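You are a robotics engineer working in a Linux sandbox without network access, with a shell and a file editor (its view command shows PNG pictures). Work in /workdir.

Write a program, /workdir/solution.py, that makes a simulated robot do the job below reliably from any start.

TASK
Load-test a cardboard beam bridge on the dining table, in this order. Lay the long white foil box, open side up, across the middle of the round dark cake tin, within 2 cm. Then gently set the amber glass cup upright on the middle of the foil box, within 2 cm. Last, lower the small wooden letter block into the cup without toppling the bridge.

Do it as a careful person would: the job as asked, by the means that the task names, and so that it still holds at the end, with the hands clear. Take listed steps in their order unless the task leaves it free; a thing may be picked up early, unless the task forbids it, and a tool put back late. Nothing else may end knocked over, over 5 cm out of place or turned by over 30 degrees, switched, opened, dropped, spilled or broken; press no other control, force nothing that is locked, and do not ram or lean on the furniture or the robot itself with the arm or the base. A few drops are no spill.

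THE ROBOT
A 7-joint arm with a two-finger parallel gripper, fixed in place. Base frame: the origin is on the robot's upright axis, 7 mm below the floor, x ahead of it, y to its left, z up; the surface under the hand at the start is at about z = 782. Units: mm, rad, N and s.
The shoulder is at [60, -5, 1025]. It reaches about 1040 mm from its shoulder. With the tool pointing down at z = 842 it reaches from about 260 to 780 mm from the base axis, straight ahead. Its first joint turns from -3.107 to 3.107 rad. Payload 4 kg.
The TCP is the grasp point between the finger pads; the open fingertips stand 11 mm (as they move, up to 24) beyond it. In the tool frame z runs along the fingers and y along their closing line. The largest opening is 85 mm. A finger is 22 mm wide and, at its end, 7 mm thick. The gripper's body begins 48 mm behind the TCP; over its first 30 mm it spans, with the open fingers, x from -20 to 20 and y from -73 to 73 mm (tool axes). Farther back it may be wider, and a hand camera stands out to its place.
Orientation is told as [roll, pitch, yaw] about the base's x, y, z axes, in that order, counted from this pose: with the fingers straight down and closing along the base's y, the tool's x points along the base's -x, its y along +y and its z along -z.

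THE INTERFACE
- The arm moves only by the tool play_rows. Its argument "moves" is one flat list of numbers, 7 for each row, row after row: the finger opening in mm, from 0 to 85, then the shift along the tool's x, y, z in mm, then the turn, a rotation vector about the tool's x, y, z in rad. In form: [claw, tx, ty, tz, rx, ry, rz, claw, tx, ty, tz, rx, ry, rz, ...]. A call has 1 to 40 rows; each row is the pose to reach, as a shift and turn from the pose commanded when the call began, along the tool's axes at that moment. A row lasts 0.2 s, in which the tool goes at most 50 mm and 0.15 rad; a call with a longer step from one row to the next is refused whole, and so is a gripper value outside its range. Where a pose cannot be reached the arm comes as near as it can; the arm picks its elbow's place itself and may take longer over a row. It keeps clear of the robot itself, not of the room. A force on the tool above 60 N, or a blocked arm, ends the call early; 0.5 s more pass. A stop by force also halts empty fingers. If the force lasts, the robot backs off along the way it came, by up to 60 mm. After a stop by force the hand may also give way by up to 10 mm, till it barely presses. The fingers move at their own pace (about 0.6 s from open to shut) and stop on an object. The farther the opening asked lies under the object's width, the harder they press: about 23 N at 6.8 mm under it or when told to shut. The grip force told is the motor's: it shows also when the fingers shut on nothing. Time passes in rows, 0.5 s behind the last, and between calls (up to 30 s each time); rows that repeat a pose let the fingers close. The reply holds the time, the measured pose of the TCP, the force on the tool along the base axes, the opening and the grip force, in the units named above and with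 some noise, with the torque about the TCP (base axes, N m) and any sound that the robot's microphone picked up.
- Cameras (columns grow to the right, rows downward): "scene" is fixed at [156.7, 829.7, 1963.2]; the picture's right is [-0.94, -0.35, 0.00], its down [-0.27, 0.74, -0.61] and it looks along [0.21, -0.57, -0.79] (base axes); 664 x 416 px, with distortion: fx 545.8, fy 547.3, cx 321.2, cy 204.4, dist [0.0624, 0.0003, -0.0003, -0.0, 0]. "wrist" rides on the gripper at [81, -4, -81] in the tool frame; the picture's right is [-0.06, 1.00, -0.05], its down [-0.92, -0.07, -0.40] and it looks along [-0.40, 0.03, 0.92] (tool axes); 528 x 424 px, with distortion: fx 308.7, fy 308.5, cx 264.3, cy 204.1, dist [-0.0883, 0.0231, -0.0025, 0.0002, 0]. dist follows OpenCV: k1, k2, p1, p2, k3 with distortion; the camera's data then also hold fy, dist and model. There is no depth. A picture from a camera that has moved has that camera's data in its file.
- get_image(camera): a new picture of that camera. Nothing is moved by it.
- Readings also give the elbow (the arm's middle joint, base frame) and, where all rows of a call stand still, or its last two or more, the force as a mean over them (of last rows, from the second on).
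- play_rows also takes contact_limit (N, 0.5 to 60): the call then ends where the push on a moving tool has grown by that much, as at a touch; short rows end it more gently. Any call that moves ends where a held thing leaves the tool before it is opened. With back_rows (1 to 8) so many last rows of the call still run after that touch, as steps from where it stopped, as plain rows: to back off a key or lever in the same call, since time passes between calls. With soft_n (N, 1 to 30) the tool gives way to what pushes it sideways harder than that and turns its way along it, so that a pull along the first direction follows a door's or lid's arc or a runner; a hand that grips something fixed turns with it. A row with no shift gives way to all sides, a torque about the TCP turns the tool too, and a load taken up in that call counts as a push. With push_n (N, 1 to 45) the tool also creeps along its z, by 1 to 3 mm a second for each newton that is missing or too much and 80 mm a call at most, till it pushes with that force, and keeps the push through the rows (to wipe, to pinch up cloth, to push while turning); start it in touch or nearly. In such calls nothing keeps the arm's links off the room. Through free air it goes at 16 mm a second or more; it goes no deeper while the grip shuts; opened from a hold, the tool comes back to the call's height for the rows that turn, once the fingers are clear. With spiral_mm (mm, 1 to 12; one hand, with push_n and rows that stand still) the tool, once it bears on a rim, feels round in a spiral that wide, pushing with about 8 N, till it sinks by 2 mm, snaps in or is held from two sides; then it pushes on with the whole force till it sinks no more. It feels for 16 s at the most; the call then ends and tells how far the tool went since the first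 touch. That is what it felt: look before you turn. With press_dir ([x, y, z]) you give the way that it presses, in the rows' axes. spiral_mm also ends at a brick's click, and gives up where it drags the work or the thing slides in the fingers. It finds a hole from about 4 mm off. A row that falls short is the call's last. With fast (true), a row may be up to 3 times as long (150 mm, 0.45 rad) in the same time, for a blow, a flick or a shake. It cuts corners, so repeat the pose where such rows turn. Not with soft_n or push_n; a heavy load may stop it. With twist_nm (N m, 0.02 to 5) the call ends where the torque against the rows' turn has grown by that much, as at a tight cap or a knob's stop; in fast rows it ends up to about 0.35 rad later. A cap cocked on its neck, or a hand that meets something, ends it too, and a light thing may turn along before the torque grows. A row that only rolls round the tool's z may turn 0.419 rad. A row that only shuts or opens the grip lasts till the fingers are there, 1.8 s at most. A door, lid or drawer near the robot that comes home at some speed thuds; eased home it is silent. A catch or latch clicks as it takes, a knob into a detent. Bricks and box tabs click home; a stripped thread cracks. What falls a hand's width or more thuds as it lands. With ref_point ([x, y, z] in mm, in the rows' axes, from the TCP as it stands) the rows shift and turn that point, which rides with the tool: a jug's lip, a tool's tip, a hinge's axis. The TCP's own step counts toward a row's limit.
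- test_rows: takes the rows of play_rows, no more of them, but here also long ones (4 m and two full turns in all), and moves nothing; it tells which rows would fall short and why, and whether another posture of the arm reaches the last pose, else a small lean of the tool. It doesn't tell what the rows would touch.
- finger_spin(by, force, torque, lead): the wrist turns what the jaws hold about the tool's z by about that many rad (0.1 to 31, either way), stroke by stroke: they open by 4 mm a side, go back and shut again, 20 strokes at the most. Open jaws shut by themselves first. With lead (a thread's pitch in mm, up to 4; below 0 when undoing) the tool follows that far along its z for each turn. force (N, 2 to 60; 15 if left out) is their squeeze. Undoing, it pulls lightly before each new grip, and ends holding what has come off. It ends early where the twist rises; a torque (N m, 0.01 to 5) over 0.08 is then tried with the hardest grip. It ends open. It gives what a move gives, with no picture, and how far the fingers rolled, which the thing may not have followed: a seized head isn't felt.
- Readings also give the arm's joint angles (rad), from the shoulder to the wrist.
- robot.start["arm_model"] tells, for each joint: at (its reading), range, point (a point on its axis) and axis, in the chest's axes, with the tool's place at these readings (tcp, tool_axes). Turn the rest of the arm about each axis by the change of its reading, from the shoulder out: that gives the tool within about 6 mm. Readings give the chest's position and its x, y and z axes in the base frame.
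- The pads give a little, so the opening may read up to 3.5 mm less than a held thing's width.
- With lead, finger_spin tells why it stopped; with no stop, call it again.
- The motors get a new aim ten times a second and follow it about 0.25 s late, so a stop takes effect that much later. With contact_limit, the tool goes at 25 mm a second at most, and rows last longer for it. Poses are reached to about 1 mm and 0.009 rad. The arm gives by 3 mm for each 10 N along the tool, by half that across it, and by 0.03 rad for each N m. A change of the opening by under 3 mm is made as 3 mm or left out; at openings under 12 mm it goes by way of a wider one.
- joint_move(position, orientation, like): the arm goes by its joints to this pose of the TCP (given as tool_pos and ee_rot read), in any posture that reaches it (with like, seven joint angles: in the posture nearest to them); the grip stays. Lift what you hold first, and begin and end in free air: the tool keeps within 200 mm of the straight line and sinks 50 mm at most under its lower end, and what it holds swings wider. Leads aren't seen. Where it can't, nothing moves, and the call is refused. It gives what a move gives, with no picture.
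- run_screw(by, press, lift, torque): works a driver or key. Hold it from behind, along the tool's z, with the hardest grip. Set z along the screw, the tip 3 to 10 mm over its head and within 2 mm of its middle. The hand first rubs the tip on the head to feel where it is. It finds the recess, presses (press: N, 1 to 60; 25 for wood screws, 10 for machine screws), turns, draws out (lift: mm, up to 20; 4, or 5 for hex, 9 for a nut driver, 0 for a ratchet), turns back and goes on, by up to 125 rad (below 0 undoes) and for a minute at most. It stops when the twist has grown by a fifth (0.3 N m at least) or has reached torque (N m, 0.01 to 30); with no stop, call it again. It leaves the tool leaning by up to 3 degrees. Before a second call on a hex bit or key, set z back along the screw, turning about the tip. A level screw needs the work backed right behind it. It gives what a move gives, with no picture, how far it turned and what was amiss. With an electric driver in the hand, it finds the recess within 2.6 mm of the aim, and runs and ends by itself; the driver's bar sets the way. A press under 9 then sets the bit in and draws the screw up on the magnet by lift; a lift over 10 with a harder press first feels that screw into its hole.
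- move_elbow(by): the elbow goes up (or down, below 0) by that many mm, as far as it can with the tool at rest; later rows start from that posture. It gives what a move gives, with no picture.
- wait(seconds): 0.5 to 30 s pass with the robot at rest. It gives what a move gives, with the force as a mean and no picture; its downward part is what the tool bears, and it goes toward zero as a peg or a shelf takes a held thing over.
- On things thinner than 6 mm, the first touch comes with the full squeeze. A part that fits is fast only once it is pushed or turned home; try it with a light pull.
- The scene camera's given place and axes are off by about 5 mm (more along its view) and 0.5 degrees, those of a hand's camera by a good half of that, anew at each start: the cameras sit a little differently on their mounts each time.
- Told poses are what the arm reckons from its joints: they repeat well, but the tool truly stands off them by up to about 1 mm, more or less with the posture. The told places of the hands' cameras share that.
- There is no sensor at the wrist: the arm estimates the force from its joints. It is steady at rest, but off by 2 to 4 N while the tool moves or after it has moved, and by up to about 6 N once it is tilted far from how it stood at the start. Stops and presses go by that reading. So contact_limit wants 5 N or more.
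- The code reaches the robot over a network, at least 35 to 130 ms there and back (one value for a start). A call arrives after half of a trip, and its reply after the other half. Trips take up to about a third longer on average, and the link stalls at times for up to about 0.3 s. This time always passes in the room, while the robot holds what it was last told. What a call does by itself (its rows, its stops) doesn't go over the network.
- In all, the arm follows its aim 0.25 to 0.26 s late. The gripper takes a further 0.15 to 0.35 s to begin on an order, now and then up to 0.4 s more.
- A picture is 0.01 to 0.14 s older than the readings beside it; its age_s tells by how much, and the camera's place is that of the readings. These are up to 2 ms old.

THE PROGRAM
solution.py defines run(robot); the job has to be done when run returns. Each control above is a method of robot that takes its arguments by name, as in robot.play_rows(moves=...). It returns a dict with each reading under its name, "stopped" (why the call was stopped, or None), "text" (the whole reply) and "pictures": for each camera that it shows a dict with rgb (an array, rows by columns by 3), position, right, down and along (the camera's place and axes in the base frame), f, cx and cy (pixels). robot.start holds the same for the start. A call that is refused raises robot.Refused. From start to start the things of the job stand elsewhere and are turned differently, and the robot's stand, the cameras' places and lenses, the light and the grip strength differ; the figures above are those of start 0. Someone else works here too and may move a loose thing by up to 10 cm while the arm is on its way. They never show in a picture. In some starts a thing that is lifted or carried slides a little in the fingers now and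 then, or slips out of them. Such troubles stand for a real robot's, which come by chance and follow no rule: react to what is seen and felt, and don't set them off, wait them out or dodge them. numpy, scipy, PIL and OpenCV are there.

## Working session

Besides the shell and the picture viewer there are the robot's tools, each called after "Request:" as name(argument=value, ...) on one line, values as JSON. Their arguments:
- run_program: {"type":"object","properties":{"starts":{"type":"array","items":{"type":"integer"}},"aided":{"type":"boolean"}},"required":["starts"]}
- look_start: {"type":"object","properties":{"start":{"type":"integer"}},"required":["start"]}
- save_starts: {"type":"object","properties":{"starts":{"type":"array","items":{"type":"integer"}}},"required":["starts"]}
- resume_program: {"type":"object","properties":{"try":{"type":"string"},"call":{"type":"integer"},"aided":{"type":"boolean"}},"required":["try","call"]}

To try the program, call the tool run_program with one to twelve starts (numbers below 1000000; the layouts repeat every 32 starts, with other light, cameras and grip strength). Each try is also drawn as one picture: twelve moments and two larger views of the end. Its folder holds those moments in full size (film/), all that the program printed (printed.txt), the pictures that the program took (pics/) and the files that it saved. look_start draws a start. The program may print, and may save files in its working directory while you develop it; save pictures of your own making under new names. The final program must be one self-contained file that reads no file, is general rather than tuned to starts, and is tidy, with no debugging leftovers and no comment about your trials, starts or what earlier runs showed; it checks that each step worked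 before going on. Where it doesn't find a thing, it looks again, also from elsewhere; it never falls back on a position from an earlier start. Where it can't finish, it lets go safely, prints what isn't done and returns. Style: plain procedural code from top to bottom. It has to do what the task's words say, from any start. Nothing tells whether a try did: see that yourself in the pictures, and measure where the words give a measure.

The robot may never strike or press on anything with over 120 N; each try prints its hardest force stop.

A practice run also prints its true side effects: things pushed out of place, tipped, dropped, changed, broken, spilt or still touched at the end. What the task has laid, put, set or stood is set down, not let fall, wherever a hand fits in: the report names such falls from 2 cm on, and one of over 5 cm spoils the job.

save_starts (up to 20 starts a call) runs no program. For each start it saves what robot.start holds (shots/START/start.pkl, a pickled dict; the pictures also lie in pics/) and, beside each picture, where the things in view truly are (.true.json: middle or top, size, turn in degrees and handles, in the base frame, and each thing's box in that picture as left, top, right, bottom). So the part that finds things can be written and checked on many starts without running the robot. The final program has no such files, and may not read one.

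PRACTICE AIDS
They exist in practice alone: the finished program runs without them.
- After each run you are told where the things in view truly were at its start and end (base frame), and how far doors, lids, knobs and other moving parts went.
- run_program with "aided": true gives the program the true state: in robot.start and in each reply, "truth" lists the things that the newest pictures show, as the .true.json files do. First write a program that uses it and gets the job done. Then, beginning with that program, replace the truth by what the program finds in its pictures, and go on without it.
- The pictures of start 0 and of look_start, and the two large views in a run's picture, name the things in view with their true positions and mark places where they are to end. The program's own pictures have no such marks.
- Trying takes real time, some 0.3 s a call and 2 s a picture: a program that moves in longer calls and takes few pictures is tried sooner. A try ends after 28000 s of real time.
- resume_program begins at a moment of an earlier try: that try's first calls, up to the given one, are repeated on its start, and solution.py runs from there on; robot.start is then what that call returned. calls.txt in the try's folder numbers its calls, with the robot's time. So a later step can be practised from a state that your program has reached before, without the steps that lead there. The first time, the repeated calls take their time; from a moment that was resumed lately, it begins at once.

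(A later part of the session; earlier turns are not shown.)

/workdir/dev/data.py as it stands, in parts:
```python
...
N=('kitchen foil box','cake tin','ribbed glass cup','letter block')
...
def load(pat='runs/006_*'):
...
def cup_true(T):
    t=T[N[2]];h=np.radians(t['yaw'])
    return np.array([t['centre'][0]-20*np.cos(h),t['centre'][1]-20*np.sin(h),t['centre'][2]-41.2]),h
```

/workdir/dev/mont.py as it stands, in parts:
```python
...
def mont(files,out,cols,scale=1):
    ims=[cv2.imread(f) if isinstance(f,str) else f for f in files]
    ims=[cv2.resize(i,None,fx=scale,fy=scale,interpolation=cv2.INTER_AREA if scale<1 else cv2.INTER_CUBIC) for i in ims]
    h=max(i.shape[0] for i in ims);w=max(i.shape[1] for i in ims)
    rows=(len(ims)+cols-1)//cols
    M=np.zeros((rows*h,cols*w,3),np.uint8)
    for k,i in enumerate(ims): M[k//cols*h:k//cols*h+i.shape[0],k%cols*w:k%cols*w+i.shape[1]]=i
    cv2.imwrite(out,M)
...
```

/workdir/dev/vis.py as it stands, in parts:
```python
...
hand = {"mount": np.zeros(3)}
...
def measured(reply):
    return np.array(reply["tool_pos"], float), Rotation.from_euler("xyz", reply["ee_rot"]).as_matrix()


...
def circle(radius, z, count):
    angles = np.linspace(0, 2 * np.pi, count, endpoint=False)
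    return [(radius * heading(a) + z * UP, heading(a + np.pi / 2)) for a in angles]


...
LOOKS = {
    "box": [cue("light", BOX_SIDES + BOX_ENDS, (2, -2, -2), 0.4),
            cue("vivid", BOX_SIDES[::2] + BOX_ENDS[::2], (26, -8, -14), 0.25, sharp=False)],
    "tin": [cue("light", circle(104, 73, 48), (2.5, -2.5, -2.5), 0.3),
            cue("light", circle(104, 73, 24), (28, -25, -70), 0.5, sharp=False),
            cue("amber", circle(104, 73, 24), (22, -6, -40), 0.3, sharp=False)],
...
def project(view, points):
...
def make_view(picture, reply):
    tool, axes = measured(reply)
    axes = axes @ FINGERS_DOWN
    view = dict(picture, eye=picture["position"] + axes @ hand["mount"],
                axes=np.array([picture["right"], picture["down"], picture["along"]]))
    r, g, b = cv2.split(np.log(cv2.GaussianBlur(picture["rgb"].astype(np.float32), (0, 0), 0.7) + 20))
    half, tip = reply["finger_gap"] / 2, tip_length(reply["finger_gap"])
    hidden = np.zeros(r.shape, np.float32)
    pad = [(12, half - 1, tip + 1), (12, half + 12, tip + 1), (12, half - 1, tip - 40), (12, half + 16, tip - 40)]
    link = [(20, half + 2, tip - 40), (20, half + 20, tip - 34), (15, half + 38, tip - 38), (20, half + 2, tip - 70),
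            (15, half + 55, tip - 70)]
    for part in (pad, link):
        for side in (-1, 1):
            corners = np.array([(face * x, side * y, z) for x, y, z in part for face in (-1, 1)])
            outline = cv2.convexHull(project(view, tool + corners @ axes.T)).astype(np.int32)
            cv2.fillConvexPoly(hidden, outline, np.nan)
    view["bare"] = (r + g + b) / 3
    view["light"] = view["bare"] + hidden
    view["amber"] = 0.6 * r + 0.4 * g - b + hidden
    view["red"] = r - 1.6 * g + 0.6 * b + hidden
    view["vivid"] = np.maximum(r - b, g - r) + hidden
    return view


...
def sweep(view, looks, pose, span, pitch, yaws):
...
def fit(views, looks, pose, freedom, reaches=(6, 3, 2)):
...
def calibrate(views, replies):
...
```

```bash
cd /workdir && cat dev/base.py && cat dev/aided2.py | sed -n '1,400p' | tail -n +1 | head -300; cat dev/geo.py dev/mont.py dev/showlog.py; nproc; free -g
```

```text
import pickle
import numpy as np
from scipy.spatial.transform import Rotation as Rot
np.set_printoptions(precision=2,suppress=True,linewidth=200)
DOWN=np.diag([-1.,1,-1]); UP=np.array([0,0,1.]); SH=np.array([60,0,1025.])
S={}
LOG=[]
def unit(a): return np.array([np.cos(a),np.sin(a),0])
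def near(a,ref,per=2*np.pi): return a+per*round((ref-a)/per)
def rz(a): return Rot.from_euler('z',a).as_matrix()
def frame(a): return Rot.from_rotvec([a[1],a[2],0]).as_matrix()@rz(a[0])@DOWN
def angles(R,ref):
    z=-R[:,2]; ax=np.cross(UP,z); s=np.linalg.norm(ax)
    t=ax*(np.arctan2(s,z[2])/s if s>1e-9 else 1)
    F=Rot.from_rotvec(-t).as_matrix()@R@DOWN
    return np.array([near(np.arctan2(F[1,0],F[0,0]),ref),t[0],t[1]])
def att(yaw,lean=0,toward=0): return np.array([yaw,-lean*np.sin(toward),lean*np.cos(toward)])
def azi(p): return np.arctan2(p[1],p[0]-60)
def reach(p,a): return np.linalg.norm(p-309.5*frame(a)[:,2]-SH)
def meas(r): return np.array(r['tool_pos']),Rot.from_euler('xyz',r['ee_rot']).as_matrix()@DOWN
def show(tag,r):
    print(tag,r['time_s'],r['tool_pos'],r['ee_rot'],'F',r['ft_force'],'M',r['moment'],'g',r['finger_gap'],r['gripper_force'],'J',r['joint angles'],r['stopped'])
def init(robot):
    r=robot.start
    S['p'],R=meas(r)
    S['a']=angles(R,azi(S['p'])+r['joint angles'][6]-np.pi)
    S['grip']=85. if r['gripper_force']<1 else 0.
    S['T']={}
    upd(r)
def upd(r):
    for x in r.get('truth') or []: S['T'][x['name']]=x
def move(robot,p=None,a=None,grip=None,step=40.,hold=0,tag='',**kw):
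    p0,a0=S['p'].copy(),S['a'].copy()
    p=p0 if p is None else np.array(p,float)
    a1=a0 if a is None else np.array(a,float)
    if grip is not None: S['grip']=grip
    n=int(max(1,np.ceil(np.linalg.norm(p-p0)/step),np.ceil(np.linalg.norm(a1-a0)/0.14)))
    poses=[(p0+(p-p0)*k/n,a0+(a1-a0)*k/n) for k in range(1,n+1)]
    poses+=poses[-1:]*hold
    for i in range(0,len(poses),40):
        rows=[]; R=frame(S['a'])
        for q,a in poses[i:i+40]:
            rows+=[S['grip'],*(R.T@(q-S['p'])),*Rot.from_matrix(R.T@frame(a)).as_rotvec()]
        r=robot.play_rows(moves=[float(x) for x in rows],**kw)
        S['p'],S['a']=q,a
        pm,Rm=meas(r)
        if r['stopped'] or np.linalg.norm(pm-q)>4:
            print('   !!',[l for l in r['text'].split('\n') if l.startswith(('heard','stop'))], 'wanted',q)
            S['p'],S['a']=pm,angles(Rm,azi(pm)+r['joint angles'][6]-np.pi)
            break
    show(tag+' reach %.0f'%reach(p,a1),r)
    S['r']=r
    return r
def pic(robot,tag,cam='wrist'):
    r=robot.get_image(camera=cam)
    upd(r)
    LOG.append((tag,r))
    return r
def save():
    pickle.dump(LOG,open('log.pkl','wb'))
def view_pose(robot,target,dist,yaw):
    r=robot.start; p0,R0=meas(r); w=r['pictures']['wrist']
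    cam=R0.T@(w['position']-p0); ray=R0.T@(w['along']-0.1*w['down']); ray/=np.linalg.norm(ray)
    for lean in np.arange(0,0.8,0.03):
        a=att(yaw,lean,azi(target)+np.pi); R=frame(a)
        p=target-R@(cam+dist*ray)
        if reach(p,a)<715: break
    return p,a
N=('kitchen foil box','cake tin','ribbed glass cup','letter block')
def rep(tag,*I):
    for i in I:
        t=S['T'][N[i]]; print('     ',tag,N[i],t['centre'],t.get('yaw'),t.get('tilt'),t.get('foot_top_z'))
def run(robot):
    LOG.append(('start',robot.start))
    try: job(robot)
    finally:
        save(); print('.\n'*3+' '*1900)
import pickle
import numpy as np
from scipy.spatial.transform import Rotation as Rot
np.set_printoptions(precision=2,suppress=True,linewidth=200)
DOWN=np.diag([-1.,1,-1]); UP=np.array([0,0,1.]); SH=np.array([60,0,1025.])
S={}
LOG=[]
def unit(a): return np.array([np.cos(a),np.sin(a),0])
def near(a,ref,per=2*np.pi): return a+per*round((ref-a)/per)
def rz(a): return Rot.from_euler('z',a).as_matrix()
def frame(a): return Rot.from_rotvec([a[1],a[2],0]).as_matrix()@rz(a[0])@DOWN
def angles(R,ref):
    z=-R[:,2]; ax=np.cross(UP,z); s=np.linalg.norm(ax)
    t=ax*(np.arctan2(s,z[2])/s if s>1e-9 else 1)
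    F=Rot.from_rotvec(-t).as_matrix()@R@DOWN
    return np.array([near(np.arctan2(F[1,0],F[0,0]),ref),t[0],t[1]])
def att(yaw,lean=0,toward=0): return np.array([yaw,-lean*np.sin(toward),lean*np.cos(toward)])
def azi(p): return np.arctan2(p[1],p[0]-60)
def reach(p,a): return np.linalg.norm(p-309.5*frame(a)[:,2]-SH)
def meas(r): return np.array(r['tool_pos']),Rot.from_euler('xyz',r['ee_rot']).as_matrix()@DOWN
def show(tag,r):
    print(tag,r['time_s'],r['tool_pos'],r['ee_rot'],'F',r['ft_force'],'M',r['moment'],'g',r['finger_gap'],r['gripper_force'],'J',r['joint angles'],r['stopped'])
def init(robot):
    r=robot.start
    S['p'],R=meas(r)
    S['a']=angles(R,azi(S['p'])+r['joint angles'][6]-np.pi)
    S['grip']=85. if r['gripper_force']<1 else 0.
    S['T']={}
    upd(r)
def upd(r):
    for x in r.get('truth') or []: S['T'][x['name']]=x
def move(robot,p=None,a=None,grip=None,step=40.,hold=0,tag='',**kw):
    p0,a0=S['p'].copy(),S['a'].copy()
    p=p0 if p is None else np.array(p,float)
    a1=a0 if a is None else np.array(a,float)
    if grip is not None: S['grip']=grip
    n=int(max(1,np.ceil(np.linalg.norm(p-p0)/step),np.ceil(np.linalg.norm(a1-a0)/0.14)))
    poses=[(p0+(p-p0)*k/n,a0+(a1-a0)*k/n) for k in range(1,n+1)]
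    poses+=poses[-1:]*hold
    for i in range(0,len(poses),40):
        rows=[]; R=frame(S['a'])
        for q,a in poses[i:i+40]:
            rows+=[S['grip'],*(R.T@(q-S['p'])),*Rot.from_matrix(R.T@frame(a)).as_rotvec()]
        r=robot.play_rows(moves=[float(x) for x in rows],**kw)
        S['p'],S['a']=q,a
        pm,Rm=meas(r)
        if r['stopped'] or np.linalg.norm(pm-q)>4:
            print('   !!',[l for l in r['text'].split('\n') if l.startswith(('heard','stop'))], 'wanted',q)
            S['p'],S['a']=pm,angles(Rm,azi(pm)+r['joint angles'][6]-np.pi)
            break
    show(tag+' reach %.0f'%reach(p,a1),r)
    S['r']=r
    return r
def pic(robot,tag,cam='wrist'):
    r=robot.get_image(camera=cam)
    upd(r)
    LOG.append((tag,r))
    return r
def save():
    pickle.dump(LOG,open('log.pkl','wb'))
def view_pose(robot,target,dist,yaw):
    r=robot.start; p0,R0=meas(r); w=r['pictures']['wrist']
    cam=R0.T@(w['position']-p0); ray=R0.T@(w['along']-0.1*w['down']); ray/=np.linalg.norm(ray)
    for lean in np.arange(0,0.8,0.03):
        a=att(yaw,lean,azi(target)+np.pi); R=frame(a)
        p=target-R@(cam+dist*ray)
        if reach(p,a)<715: break
    return p,a
N=('kitchen foil box','cake tin','ribbed glass cup','letter block')
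def rep(tag,*I):
    for i in I:
        t=S['T'][N[i]]; print('     ',tag,N[i],t['centre'],t.get('yaw'),t.get('tilt'),t.get('foot_top_z'))
def run(robot):
    LOG.append(('start',robot.start))
    try: job(robot)
    finally:
        save(); print('.\n'*3+' '*1900)
d=np.radians
class Lost(Exception): pass
def carry(robot,*a,**k):
    r=move(robot,*a,**k)
    if r['gripper_force']<3 or 'left the tool' in (r['stopped'] or ''): raise Lost()
def do_box(robot):
    T=S['T']
    for k in range(4):
        b=np.array(T[N[0]]['centre']); y=near(d(T[N[0]]['yaw']),d(-240),np.pi); z=b[2]-24
        move(robot,*view_pose(robot,b,360,y),grip=85,tag='box'); pic(robot,'boxhi')
        if np.linalg.norm(T[N[0]]['centre']-b)>4: rep('MOVED hi',0); continue
        move(robot,[b[0],b[1],z+110],att(y),tag='box'); pic(robot,'boxlo')
        if np.linalg.norm(T[N[0]]['centre']-b)>4: rep('MOVED lo',0); continue
        move(robot,[b[0],b[1],z+32],step=5,contact_limit=8,tag='boxdown'); pic(robot,'boxat')
        if np.linalg.norm(T[N[0]]['centre']-b)<4: break
        rep('MOVED at',0); move(robot,S['p']+100*UP)
    move(robot,grip=42,hold=3,tag='boxgrip')
    carry(robot,[b[0],b[1],z+135],step=15,tag='boxup'); pic(robot,'boxheld'); rep('held',0)
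    t=np.array(T[N[1]]['centre']); zt=T[N[1]]['foot_top_z'][1]
    y=azi(t)-np.pi
    carry(robot,[t[0],t[1],z+135],att(y),step=20,tag='overtin'); pic(robot,'boxovertin'); rep('held',0,1)
    if np.linalg.norm(T[N[1]]['centre']-t)>4: rep('MOVED over',1)
    t=np.array(T[N[1]]['centre'])
    carry(robot,[t[0],t[1],zt+32+20],step=20,tag='overtin')
    carry(robot,[t[0],t[1],zt+32-8],step=1.5,contact_limit=5,tag='boxset')
    move(robot,grip=70,hold=3,tag='open')
    move(robot,[t[0],t[1],zt+100],step=20,tag='up')
    t[2]=zt+48
    move(robot,*view_pose(robot,t,320,y),grip=85,tag='up'); pic(robot,'bridgehi'); rep('free',0,1)
    move(robot,*view_pose(robot,t,280,y-np.pi/2),grip=85,tag='up'); pic(robot,'bridgeside')
def do_cup(robot):
    T=S['T']; LEAN=0.15; DEEP=7
    for k in range(4):
        c0=np.array(T[N[2]]['centre']); h=d(T[N[2]]['yaw']); c=c0-20*unit(h); c[2]=T[N[2]]['foot_top_z'][1]
        al=h+np.pi
        y=near(al-np.pi/2,d(-360))
        move(robot,*view_pose(robot,c,250,azi(c)-d(270)),grip=85,tag='cup'); pic(robot,'cupside')
        move(robot,*view_pose(robot,c,220,y),grip=85,tag='cup'); pic(robot,'cuphi')
        if np.linalg.norm(T[N[2]]['centre']-c0)>4: rep('MOVED hi',2); continue
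        a=att(y,LEAN,al)
        g=c+57.5*unit(al)+DEEP*frame(a)[:,2]
        move(robot,g-50*frame(a)[:,2],a,grip=36,hold=1,tag='cup'); pic(robot,'cuplo')
        if np.linalg.norm(T[N[2]]['centre']-c0)>4: rep('MOVED lo',2); continue
        move(robot,g,step=5,contact_limit=8,tag='cupdown'); pic(robot,'cupat'); rep('at',2)
        if np.linalg.norm(T[N[2]]['centre']-c0)<4: break
        rep('MOVED at',2); move(robot,S['p']+100*UP)
    move(robot,grip=0,hold=3,tag='cupgrip')
    carry(robot,g+20*UP,step=6,hold=2,tag='cupup'); pic(robot,'cupheld'); rep('held',2)
    carry(robot,g+148*UP,step=15,hold=2,tag='cupup')
    b=np.array(T[N[0]]['centre']); b[2]=T[N[0]]['foot_top_z'][1]; h2=near(d(T[N[0]]['yaw']),azi(b),np.pi)
    dh=near(h2-h,0)
    g2=b-8*unit(h2)+rz(dh)@(g-c)+82*UP
    carry(robot,g2+30*UP,att(y+dh,LEAN,al+dh),step=20,tag='cupover'); pic(robot,'cupover'); rep('over',0,2)
    carry(robot,g2+18*UP,step=10,tag='cupover')
    carry(robot,g2-8*UP,step=1,contact_limit=5,tag='cupset'); pic(robot,'cupset'); rep('set',0,2)
    move(robot,grip=30,hold=3,tag='open')
    move(robot,S['p']-55*frame(S['a'])[:,2],step=10,tag='up')
    move(robot,*view_pose(robot,b+80*UP,220,S['a'][0]),grip=85,tag='up'); pic(robot,'cupon'); rep('on',0,2)
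def do_block(robot):
    T=S['T']; y0=d(-270)
    for k in range(4):
        q=np.array(T[N[3]]['centre']); y=near(d(T[N[3]]['yaw']),y0+azi(q),np.pi/2); z=q[2]-18
        move(robot,*view_pose(robot,q,350,y),grip=60,tag='blk'); pic(robot,'blkhi')
        if np.linalg.norm(T[N[3]]['centre']-q)>4: rep('MOVED hi',3); continue
        move(robot,[q[0],q[1],z+90],att(y),tag='blk'); pic(robot,'blklo')
        if np.linalg.norm(T[N[3]]['centre']-q)>4: rep('MOVED lo',3); continue
        move(robot,[q[0],q[1],z+36],step=5,contact_limit=8,tag='blkdown'); pic(robot,'blkat')
        if np.linalg.norm(T[N[3]]['centre']-q)<4: break
        rep('MOVED at',3); move(robot,S['p']+100*UP)
    move(robot,grip=26,hold=3,tag='blkgrip')
    carry(robot,[q[0],q[1],z+260],step=20,tag='blkup')
    c0=np.array(T[N[2]]['centre']); h=d(T[N[2]]['yaw']); c=c0-20*unit(h); c[2]=T[N[2]]['foot_top_z'][0]
    y=azi(c)+y0
    carry(robot,c+142*UP,att(y,0.12,azi(c)+np.pi),step=20,tag='blkover'); pic(robot,'blkover'); rep('over',2,3)
    carry(robot,c+85*UP,att(y),step=10,tag='blkover')
    carry(robot,c+62*UP,step=5,contact_limit=5,tag='blkset')
    carry(robot,c+33*UP,step=1.2,contact_limit=5,tag='blkset')
    move(robot,grip=43,hold=3,tag='open')
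    move(robot,c+85*UP,step=10,tag='up')
    move(robot,c+145*UP,att(y,0.12,azi(c)+np.pi),step=15,tag='up')
    move(robot,*view_pose(robot,c+80*UP,220,y),grip=85,tag='up'); pic(robot,'end'); rep('end',0,1,2,3)
def survey(robot):
    move(robot,[500,-100,1180],att(d(-270)),grip=85,tag='over'); pic(robot,'over')
    move(robot,[500,200,1180],att(d(-270)),tag='over'); pic(robot,'over')
def job(robot):
    init(robot)
    T=S['T']
    move(robot,[S['p'][0],S['p'][1],1200])
    move(robot,[420,0,1200],[S['a'][0],0,0])
    try:
        r=robot.joint_move(position=[420,0,1200],orientation=[0,0,np.pi/2],like=[0,0.2,0,1.2,0,1.7,-1.57]); show('jm',r)
        S['p']=np.array([420,0,1200.]); S['a']=att(d(-270))
    except robot.Refused as e:
        print('REFUSED',e); return
    survey(robot)
    for i,f in ((0,do_box),(2,do_cup),(3,do_block)):
        for k in range(4):
            try: f(robot); break
            except Lost:
                print('LOST',N[i],S['p'])
                pic(robot,'lost')
                move(robot,*view_pose(robot,np.array([*S['p'][:2],800]),400,S['a'][0]),grip=85); pic(robot,'lost2'); pic(robot,'lost2','scene')
                survey(robot); rep('LOST',0,1,2,3)
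                if T[N[i]]['tilt']>10 and i!=3 or T[N[i]]['centre'][2]<700: print('GIVEUP'); return
import numpy as np,cv2,pickle
np.set_printoptions(precision=2,suppress=True,linewidth=200)
def project(p,X):
    X=np.asarray(X,float)
    c=(X-p['position'])@np.array([p['right'],p['down'],p['along']]).T
    x,y=c[...,0]/c[...,2],c[...,1]/c[...,2]
    k1,k2,p1,p2,k3=p['dist']; r2=x*x+y*y; g=1+r2*(k1+r2*(k2+r2*k3))
    return np.stack([p['f']*(x*g+2*p1*x*y+p2*(r2+2*x*x))+p['cx'],p['fy']*(y*g+p1*(r2+2*y*y)+2*p2*x*y)+p['cy']],-1)
def circ(c,r,n=120):
    a=np.linspace(0,2*np.pi,n)
    return np.array(c)+r*np.c_[np.cos(a),np.sin(a),0*a]
def big(p,s): return cv2.resize(np.ascontiguousarray(p['rgb'][...,::-1]),None,fx=s,fy=s,interpolation=cv2.INTER_CUBIC)
def dots(im,p,X,s,col=(255,0,0),r=1):
    for u in project(p,X).reshape(-1,2):
        if np.all(np.abs(u)<3000): cv2.circle(im,(int(round((u[0]+.5)*s-.5)),int(round((u[1]+.5)*s-.5))),r,col,-1)
import cv2,sys,numpy as np
def mont(files,out,cols,scale=1):
    ims=[cv2.imread(f) if isinstance(f,str) else f for f in files]
    ims=[cv2.resize(i,None,fx=scale,fy=scale,interpolation=cv2.INTER_AREA if scale<1 else cv2.INTER_CUBIC) for i in ims]
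    h=max(i.shape[0] for i in ims);w=max(i.shape[1] for i in ims)
    rows=(len(ims)+cols-1)//cols
    M=np.zeros((rows*h,cols*w,3),np.uint8)
    for k,i in enumerate(ims): M[k//cols*h:k//cols*h+i.shape[0],k%cols*w:k%cols*w+i.shape[1]]=i
    cv2.imwrite(out,M)
if __name__=='__main__':
    mont(sys.argv[4:],sys.argv[1],int(sys.argv[2]),float(sys.argv[3]))
import sys,pickle,numpy as np,cv2
sys.path.insert(0,'/workdir/dev')
from mont import mont
out,cols,sc,tags=sys.argv[1],int(sys.argv[2]),float(sys.argv[3]),sys.argv[4].split(',')
ims=[]
for d in sys.argv[5:]:
    for i,(t,r) in enumerate(pickle.load(open(d+'/log.pkl','rb'))):
        if t in tags or str(i) in tags or tags==['all']:
            for c,p in r['pictures'].items():
                im=np.ascontiguousarray(p['rgb'][...,::-1])
                if c=='scene': im=cv2.resize(im,(528,331),interpolation=cv2.INTER_AREA)
                cv2.putText(im,f'{d[-8:]} {i} {t}',(4,16),0,.55,(0,255,255),2); ims.append(im)
mont(ims,out,cols,sc)
2
               total        used        free      shared  buff/cache   available
Mem:               3           0           3           0           0           3
Swap:              0           0           0
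```

```bash
cd /workdir && python dev/showlog.py /tmp/a.png 4 0.7 over,boxhi,boxovertin,bridgehi,cuphi,cuplo,cupheld,cupover,cupon,blkhi,blklo,blkover,end runs/006_start3
```

```text
(no output)
```

View /tmp/a.png

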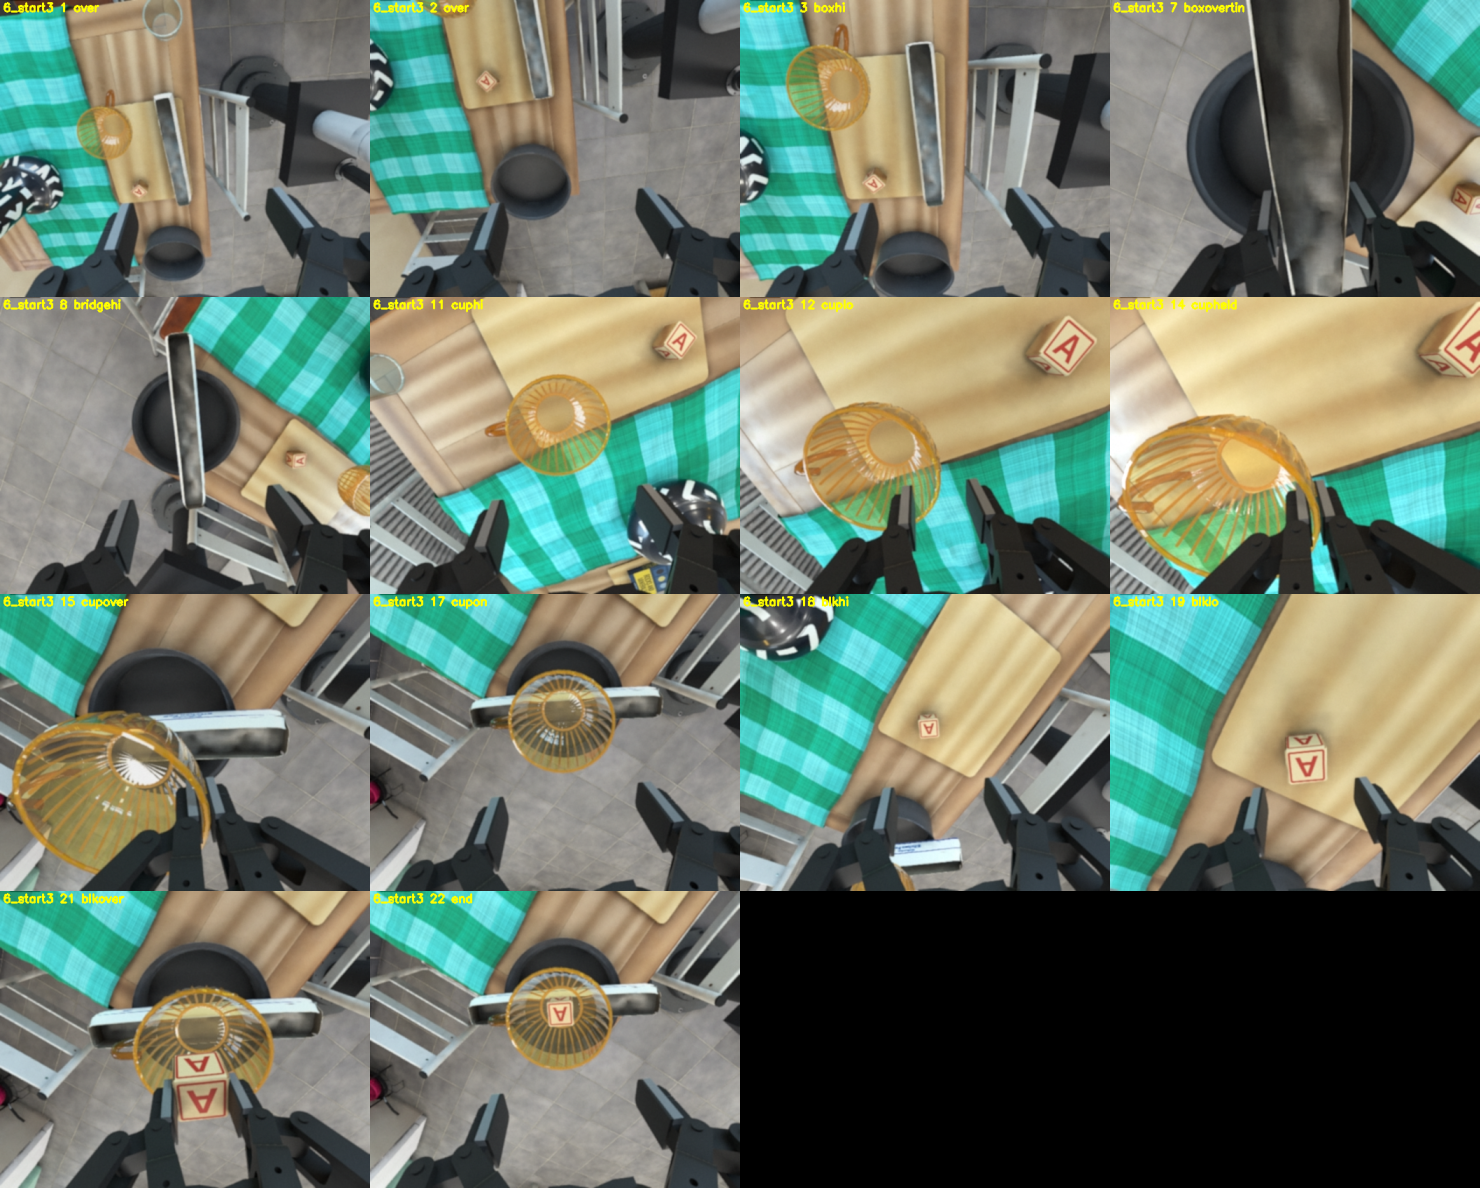

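```bash
cd /workdir && cat >> dev/data.py <<'EOF'
def true_pose(T,name):
    i=['box','tin','cup','block'].index(name); t=T.get(N[i])
    if t is None: return None
    if name=='cup':
        c,h=cup_true(T); return np.r_[c,h,0,0,1]
    return np.r_[t['centre'][:2],t['foot_top_z'][0],np.radians(t.get('yaw') or 0),0,0,1]
EOF
cat > dev/t2.py <<'EOF'
import sys,time; sys.path.insert(0,'dev')
from data import *; import vis; from vis import *
np.set_printoptions(precision=1,suppress=True,linewidth=200)
D=[e for e in load('runs/006*') if e['cam']=='wrist']
P=dict(box=(3,np.radians(np.arange(0,180,2))),tin=(3,[0]),cup=(2.5,[0]),block=(2,np.radians(np.arange(0,90,15))))
for run in sorted({e['run'] for e in D}):
    es=[e for e in D if e['run']==run]
    hand['mount']=np.zeros(3)
    cs=[e for e in es if e['tag'] in('start','over','boxhi','cupside')][:5]
    f=calibrate([make_view(e['p'],e['r']) for e in cs],[e['r'] for e in cs])
    hand['mount']=np.median([x[0] for x in f],0)
    for e in [e for e in es if e['tag']=='over'][:2]:
        v=make_view(e['p'],e['r']); out=run
        for name in P:
            t=true_pose(e['T'],name)
            if t is None: continue
            t0=time.time()
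            s,q=sweep(v,LOOKS[name],np.r_[550,100,t[2],0,0,0,1],450,*P[name])
            out+=f' | {name} {s:.2f} err {np.linalg.norm(q[:2]-t[:2]):4.0f} {time.time()-t0:.1f}s'
        print(out)
EOF
python dev/t2.py
```

```text
006_start10 | box 1.79 err    2 0.7s | tin 1.86 err    5 0.0s | cup 0.66 err    2 0.0s | block 0.93 err    3 0.1s
006_start10 | box 0.65 err  328 0.7s | tin 1.98 err    3 0.0s | cup 0.04 err  360 0.0s | block 0.82 err  234 0.1s
006_start11 | box 1.77 err    2 0.7s | tin 1.83 err    6 0.0s | cup 0.78 err    3 0.0s | block 1.03 err    2 0.1s
006_start11 | box 0.92 err  463 0.7s | tin 1.91 err    2 0.0s | cup 0.06 err  132 0.0s | block 1.38 err    1 0.1s
006_start2 | box 1.73 err    4 0.7s | tin 1.69 err    4 0.0s | cup 0.60 err    1 0.0s | block 0.94 err  309 0.1s
006_start2 | box 1.04 err  128 0.7s | tin 1.72 err   11 0.0s | cup 0.07 err  146 0.0s | block 1.14 err    1 0.1s
006_start26 | box 1.79 err    3 0.7s | tin 1.87 err    1 0.0s | cup 0.77 err    2 0.0s | block 1.08 err    2 0.1s
006_start26 | box 0.85 err  438 0.7s | tin 2.16 err    1 0.0s | cup 0.08 err  474 0.0s | block 0.85 err  248 0.1s
006_start3 | box 1.55 err    4 0.7s | tin 1.66 err    8 0.0s | cup 0.42 err    2 0.0s | block 0.79 err  158 0.1s
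006_start3 | box 1.01 err   12 0.7s | tin 1.65 err    2 0.0s | cup 0.17 err    2 0.0s | block 0.94 err    3 0.1s
006_start30 | box 1.55 err    4 0.7s | tin 1.91 err    3 0.0s | cup 0.81 err    4 0.0s | block 1.07 err    6 0.1s
006_start30 | box 1.04 err    2 0.7s | tin 2.05 err    3 0.0s | cup 0.06 err  387 0.0s | block 1.26 err    3 0.1s
006_start4 | box 1.76 err    2 0.7s | tin 1.28 err   49 0.0s | cup 0.71 err    0 0.0s | block 0.97 err    2 0.1s
006_start4 | box 0.77 err  337 0.7s | tin 1.65 err   12 0.0s | cup 0.05 err  229 0.0s | block 1.24 err    1 0.1s
006_start5 | box 1.72 err    2 0.7s | tin 1.78 err    7 0.0s | cup 0.68 err    2 0.0s | block 1.01 err    2 0.1s
006_start5 | box 0.76 err  311 0.7s | tin 1.93 err    4 0.0s | cup 0.06 err  448 0.0s | block 1.26 err    0 0.1s
006_start6 | box 1.72 err    3 0.7s | tin 1.77 err    3 0.0s | cup 0.82 err    3 0.0s | block 1.04 err    2 0.1s
006_start6 | box 0.78 err  325 0.7s | tin 2.14 err    3 0.0s | cup 0.07 err  250 0.0s | block 0.99 err    2 0.1s
006_start7 | box 1.93 err    6 0.7s | tin 1.19 err   79 0.0s | cup 0.52 err    7 0.0s | block 1.07 err    5 0.1s
006_start7 | box 1.19 err    8 0.8s | tin 1.87 err   16 0.0s | cup 0.33 err    3 0.0s | block 1.26 err    5 0.1s
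006_start8 | box 1.90 err    1 0.7s | tin 1.13 err    3 0.0s | cup 0.67 err    4 0.0s | block 0.88 err    3 0.1s
006_start8 | box 0.80 err  350 0.7s | tin 1.80 err   14 0.0s | cup 0.05 err  212 0.0s | block 0.80 err  321 0.1s
006_start9 | box 1.74 err    1 0.7s | tin 1.35 err   49 0.0s | cup 0.45 err    2 0.0s | block 0.90 err  339 0.1s
006_start9 | box 0.86 err  127 0.7s | tin 1.81 err    8 0.0s | cup 0.06 err  451 0.0s | block 0.92 err    1 0.1s
```

```bash
cd /workdir && cat > dev/t3.py <<'EOF'
import sys,time; sys.path.insert(0,'dev')
from data import *; import vis; from vis import *
from mont import mont
D=[e for e in load('runs/006*') if e['cam']=='wrist']
ims=[]
for run,k in (('006_start2',0),('006_start9',0),('006_start8',1),('006_start3',0)):
    e=[e for e in D if e['run']==run and e['tag']=='over'][k]
    v=make_view(e['p'],e['r']); t=true_pose(e['T'],'block')
    s,q=sweep(v,LOOKS['block'],np.r_[550,100,t[2],0,0,0,1],450,2,np.radians(np.arange(0,90,15)))
    a=np.ascontiguousarray(v['rgb'][...,::-1]); b=cv2.cvtColor(np.clip(np.nan_to_num(v['red'],nan=-1)*300+80,0,255).astype(np.uint8),cv2.COLOR_GRAY2BGR)
    for im in (a,b):
        cv2.circle(im,tuple(int(x) for x in project(v,q[:3]+35*UP)),18,(255,0,0),1)
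    ims+=[a,b]
mont(ims,'/tmp/a.png',4,0.75)
EOF
python dev/t3.py
```

```text
(no output)
```

View /tmp/a.png

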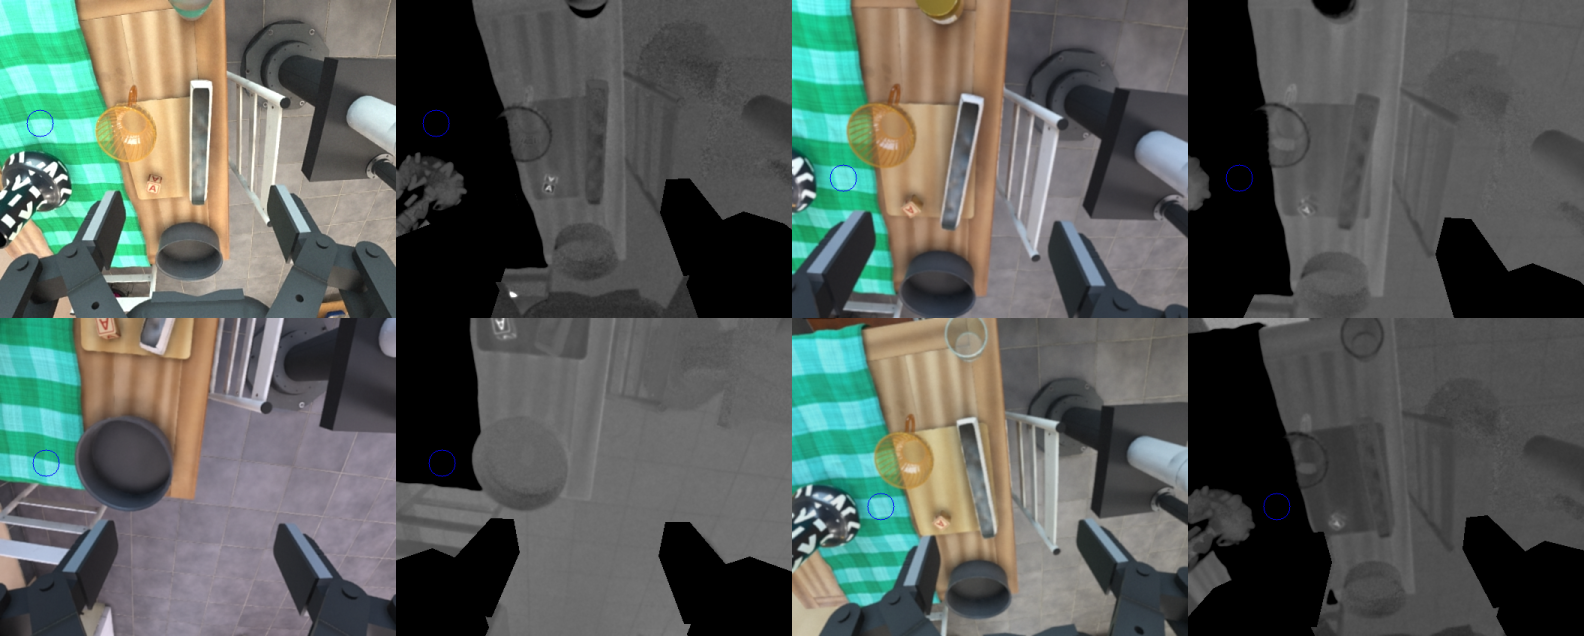

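```bash
cd /workdir && sed -i 's/view\["red"\] = r - 1.6 \* g + 0.6 \* b + hidden/view["red"] = np.maximum(r - 1.6 * g + 0.6 * b, -0.2) + hidden/' dev/vis.py && cat > dev/t4.py <<'EOF'
import sys,time; sys.path.insert(0,'dev')
from data import *; import vis; from vis import *
np.set_printoptions(precision=2,suppress=True,linewidth=200)
M=[]
for k in range(32):
    r=pickle.load(open(f'shots/{k}/start.pkl','rb'))
    if r['finger_gap']<84: print(k,'gap',r['finger_gap']); continue
    f=calibrate([make_view(r['pictures']['wrist'],r)],[r]); M.append(np.r_[f[0][0],f[0][1]])
M=np.array(M); print('mount',len(M),M.mean(0),np.median(M,0),M.std(0))
D=[e for e in load('runs/006*')+load('runs/005_start[01]') if e['cam']=='wrist']
C=dict(cup=[('cupside','cuphi','cuplo'),('cupside','cuplo'),('cuphi','cuplo'),('cuplo',),('cupat',),('cupon',),('cupon','blkover')],box=[('boxhi',),('boxhi','boxlo'),('boxlo',),('bridgehi',),('bridgehi','bridgeside'),('over','boxhi')],
 tin=[('bridgehi',),('bridgehi','bridgeside'),('boxovertin',),('over2',),('over2','boxovertin')],block=[('blkhi',),('blkhi','blklo'),('blklo',),('blklo','blkat'),('blkhi','blkat')])
E={}
for run in sorted({e['run'] for e in D}):
    es=[e for e in D if e['run']==run]
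    hand['mount']=np.zeros(3)
    cs=[e for e in es if e['tag'] in('start','over','boxhi','cupside')][:5]
    f=calibrate([make_view(e['p'],e['r']) for e in cs],[e['r'] for e in cs])
    hand['mount']=np.median([x[0] for x in f],0)
    by={}
    for e in es:
        if e['tag']=='over' and 'over' in by: by.setdefault('over2',e)
        else: by[e['tag']]=e
    for name in C:
        for tags in C[name]:
            if not all(t in by for t in tags): continue
            ts=[true_pose(by[t]['T'],name) for t in tags]
            if np.linalg.norm(ts[0][:3]-ts[-1][:3])>2: continue
            vs=[make_view(by[t]['p'],by[t]['r']) for t in tags]
            for sc in (0,0.03) if len(tags)>1 else (0,):
                q,s=fit(vs,LOOKS[name],ts[0],[20,20,20,0.2*(name in('box','block')),0,0,sc],(6,3,2) if name!='block' else (3,2,1.6))
                E.setdefault((name,tags,sc),[]).append(np.r_[(q-ts[0])[[0,1,2,3,6]]*[1,1,1,57.3,100],s])
for k in E: print(k,len(E[k]),np.mean(E[k],0),np.std(E[k],0),np.min(np.array(E[k])[:,-1]).round(2))
EOF
python dev/t4.py
```

```text
mount 32 [ 0.28 -1.73 -0.18  0.75] [ 0.23 -1.51  0.25  0.76] [2.54 1.52 2.59 0.11]
('cup', ('cuphi', 'cuplo'), 0) 14 [-2.05 -0.13  2.53  0.    0.    0.72] [0.85 0.71 0.64 0.   0.   0.11] 0.58
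('cup', ('cuphi', 'cuplo'), 0.03) 14 [-1.01 -1.4  -2.29  0.    2.42  0.95] [0.94 0.72 0.64 0.   0.33 0.03] 0.85
('cup', ('cuplo',), 0) 14 [-2.13  0.75  2.52  0.    0.    0.97] [0.78 0.6  0.89 0.   0.   0.03] 0.93
('cup', ('cupat',), 0) 14 [-2.24  0.89  2.21  0.    0.    0.94] [0.62 0.46 0.67 0.   0.   0.05] 0.85
('cup', ('cupon',), 0) 14 [ 2.48 -0.85  4.74  0.    0.    0.91] [0.85 0.97 0.36 0.   0.   0.06] 0.81
('cup', ('cupon', 'blkover'), 0) 14 [ 2.4  -0.93  4.15  0.    0.    0.84] [0.75 0.91 0.36 0.   0.   0.03] 0.77
('cup', ('cupon', 'blkover'), 0.03) 14 [ 1.7   0.42 -1.41  0.    2.17  0.84] [0.81 1.13 1.46 0.   0.58 0.02] 0.77
('box', ('boxhi',), 0) 14 [1.46 0.46 0.3  0.05 0.   1.  ] [1.12 1.46 0.88 0.36 0.   0.  ] 1.0
('box', ('boxhi', 'boxlo'), 0) 14 [1.27 0.47 0.46 0.07 0.   0.85] [1.04 1.45 0.65 0.34 0.   0.23] 0.08
('box', ('boxhi', 'boxlo'), 0.03) 14 [ 1.38  1.11 -1.5   0.07  0.52  0.87] [1.4  1.91 7.32 0.34 2.06 0.18] 0.3
('box', ('boxlo',), 0) 14 [0.45 0.03 0.92 0.03 0.   0.96] [0.76 2.66 1.09 0.35 0.   0.06] 0.85
('box', ('bridgehi',), 0) 14 [-0.6   1.11 -0.24  0.05  0.    0.99] [2.13 1.33 3.13 0.2  0.   0.02] 0.94
('box', ('over', 'boxhi'), 0) 14 [ 1.8   0.59 -0.37  0.06  0.    0.9 ] [1.38 1.63 1.51 0.36 0.   0.12] 0.61
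('box', ('over', 'boxhi'), 0.03) 14 [ 1.68  0.84 -1.35  0.08  0.25  0.93] [1.25 2.27 5.74 0.35 1.32 0.09] 0.69
('tin', ('bridgehi',), 0) 14 [0.46 1.02 2.34 0.   0.   0.8 ] [0.82 1.28 1.17 0.   0.   0.04] 0.71
('tin', ('boxovertin',), 0) 14 [0.99 0.94 2.81 0.   0.   0.73] [0.73 0.77 0.64 0.   0.   0.06] 0.6
('tin', ('over2',), 0) 14 [ 0.95  5.34 -5.84  0.    0.    0.59] [1.48 2.85 2.93 0.   0.   0.08] 0.38
('tin', ('over2', 'boxovertin'), 0) 14 [1.35 0.74 2.05 0.   0.   0.46] [1.   0.56 1.09 0.   0.   0.11] 0.27
('tin', ('over2', 'boxovertin'), 0.03) 14 [ 1.49  0.93  3.43  0.   -0.57  0.48] [0.95 0.69 1.43 0.   0.51 0.11] 0.27
('block', ('blkhi',), 0) 14 [-0.18 -0.03 -2.49 -0.21  0.    0.88] [1.5  0.95 0.86 0.42 0.   0.28] 0.06
('block', ('blkhi', 'blklo'), 0) 14 [-0.05 -0.44 -1.15 -0.05  0.    0.84] [0.78 0.86 0.99 0.45 0.   0.31] 0.06
('block', ('blkhi', 'blklo'), 0.03) 14 [-0.18 -0.99  0.28 -0.13 -0.92  0.88] [0.98 1.76 3.08 0.45 1.71 0.27] 0.06
('block', ('blklo',), 0) 14 [-0.17 -0.16 -1.64 -0.04  0.    1.  ] [0.65 0.62 0.77 0.31 0.   0.  ] 1.0
('block', ('blklo', 'blkat'), 0) 14 [-0.22 -0.4  -1.12 -0.1   0.    1.  ] [0.62 0.64 0.42 0.28 0.   0.02] 0.94
('block', ('blklo', 'blkat'), 0.03) 14 [-0.27 -0.54 -0.78 -0.08 -0.38  1.  ] [0.6  1.08 1.32 0.26 1.12 0.  ] 1.0
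('block', ('blkhi', 'blkat'), 0) 14 [-0.11 -0.45 -1.   -0.08  0.    0.79] [0.66 0.76 0.75 0.45 0.   0.32] 0.0
('block', ('blkhi', 'blkat'), 0.03) 14 [-0.24 -0.88 -0.28 -0.11 -0.61  0.83] [0.79 1.48 2.07 0.42 1.55 0.26] 0.06
('cup', ('cupside', 'cuphi', 'cuplo'), 0) 12 [-1.25 -1.06  1.93  0.    0.    0.45] [1.09 0.69 0.93 0.   0.   0.15] 0.14
('cup', ('cupside', 'cuphi', 'cuplo'), 0.03) 12 [-0.56 -1.72 -3.45  0.    2.77  0.92] [0.62 0.68 1.65 0.   0.68 0.1 ] 0.6
('cup', ('cupside', 'cuplo'), 0) 12 [-0.43 -1.23  1.01  0.    0.    0.51] [0.8  1.07 0.82 0.   0.   0.13] 0.3
('cup', ('cupside', 'cuplo'), 0.03) 12 [-0.3  -1.77 -3.15  0.    2.56  0.92] [0.67 0.73 1.48 0.   0.58 0.08] 0.69
('box', ('bridgehi', 'bridgeside'), 0) 12 [-0.62  1.21 -3.26  0.07  0.    0.7 ] [2.09 1.25 2.76 0.22 0.   0.11] 0.53
('box', ('bridgehi', 'bridgeside'), 0.03) 12 [-1.33  0.75 -4.04  0.08  0.76  0.74] [1.12 0.72 3.45 0.22 1.02 0.11] 0.5
('tin', ('bridgehi', 'bridgeside'), 0) 12 [0.57 0.56 0.65 0.   0.   0.56] [0.98 0.85 1.28 0.   0.   0.14] 0.38
('tin', ('bridgehi', 'bridgeside'), 0.03) 12 [-0.02  0.75 -4.32  0.    1.55  0.66] [0.58 1.   4.87 0.   1.23 0.08] 0.54
```

```bash
cd /workdir && cat > dev/t5.py <<'EOF'
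import sys,time; sys.path.insert(0,'dev')
from data import *; import vis; from vis import *
from mont import mont
np.set_printoptions(precision=2,suppress=True,linewidth=200)
D=[e for e in load('runs/006*') if e['cam']=='wrist']
ims=[]
for run in ('006_start3','006_start5','006_start8'):
    es=[e for e in D if e['run']==run]
    hand['mount']=np.zeros(3)
    cs=[e for e in es if e['tag'] in('start','over','boxhi','cupside')][:5]
    f=calibrate([make_view(e['p'],e['r']) for e in cs],[e['r'] for e in cs])
    hand['mount']=np.median([x[0] for x in f],0); print(hand)
    e=cs[2]; v=make_view(e['p'],e['r']); t,R=measured(e['r']); R=R@FINGERS_DOWN
    P=project(v,t+FINGERS[0]['points']@R.T); s=5
    im=cv2.resize(np.ascontiguousarray(v['rgb'][...,::-1]),None,fx=s,fy=s,interpolation=cv2.INTER_CUBIC)
    for u in P: cv2.circle(im,(int(round((u[0]+.5)*s-.5)),int(round((u[1]+.5)*s-.5))),2,(0,0,255),-1)
    for Q in (P[:18],P[18:]):
        c=((Q.min(0)+Q.max(0))/2*s).astype(int); ims.append(im[max(c[1]-230,0):c[1]+230,max(c[0]-130,0):c[0]+130])
mont(ims,'/tmp/a.png',6,1)
EOF
python dev/t5.py
```

```text
{'mount': array([-0.59, -4.82, -0.68])}
{'mount': array([ 1.75, -0.88,  1.2 ])}
{'mount': array([-6.  , -1.23,  5.29])}
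```

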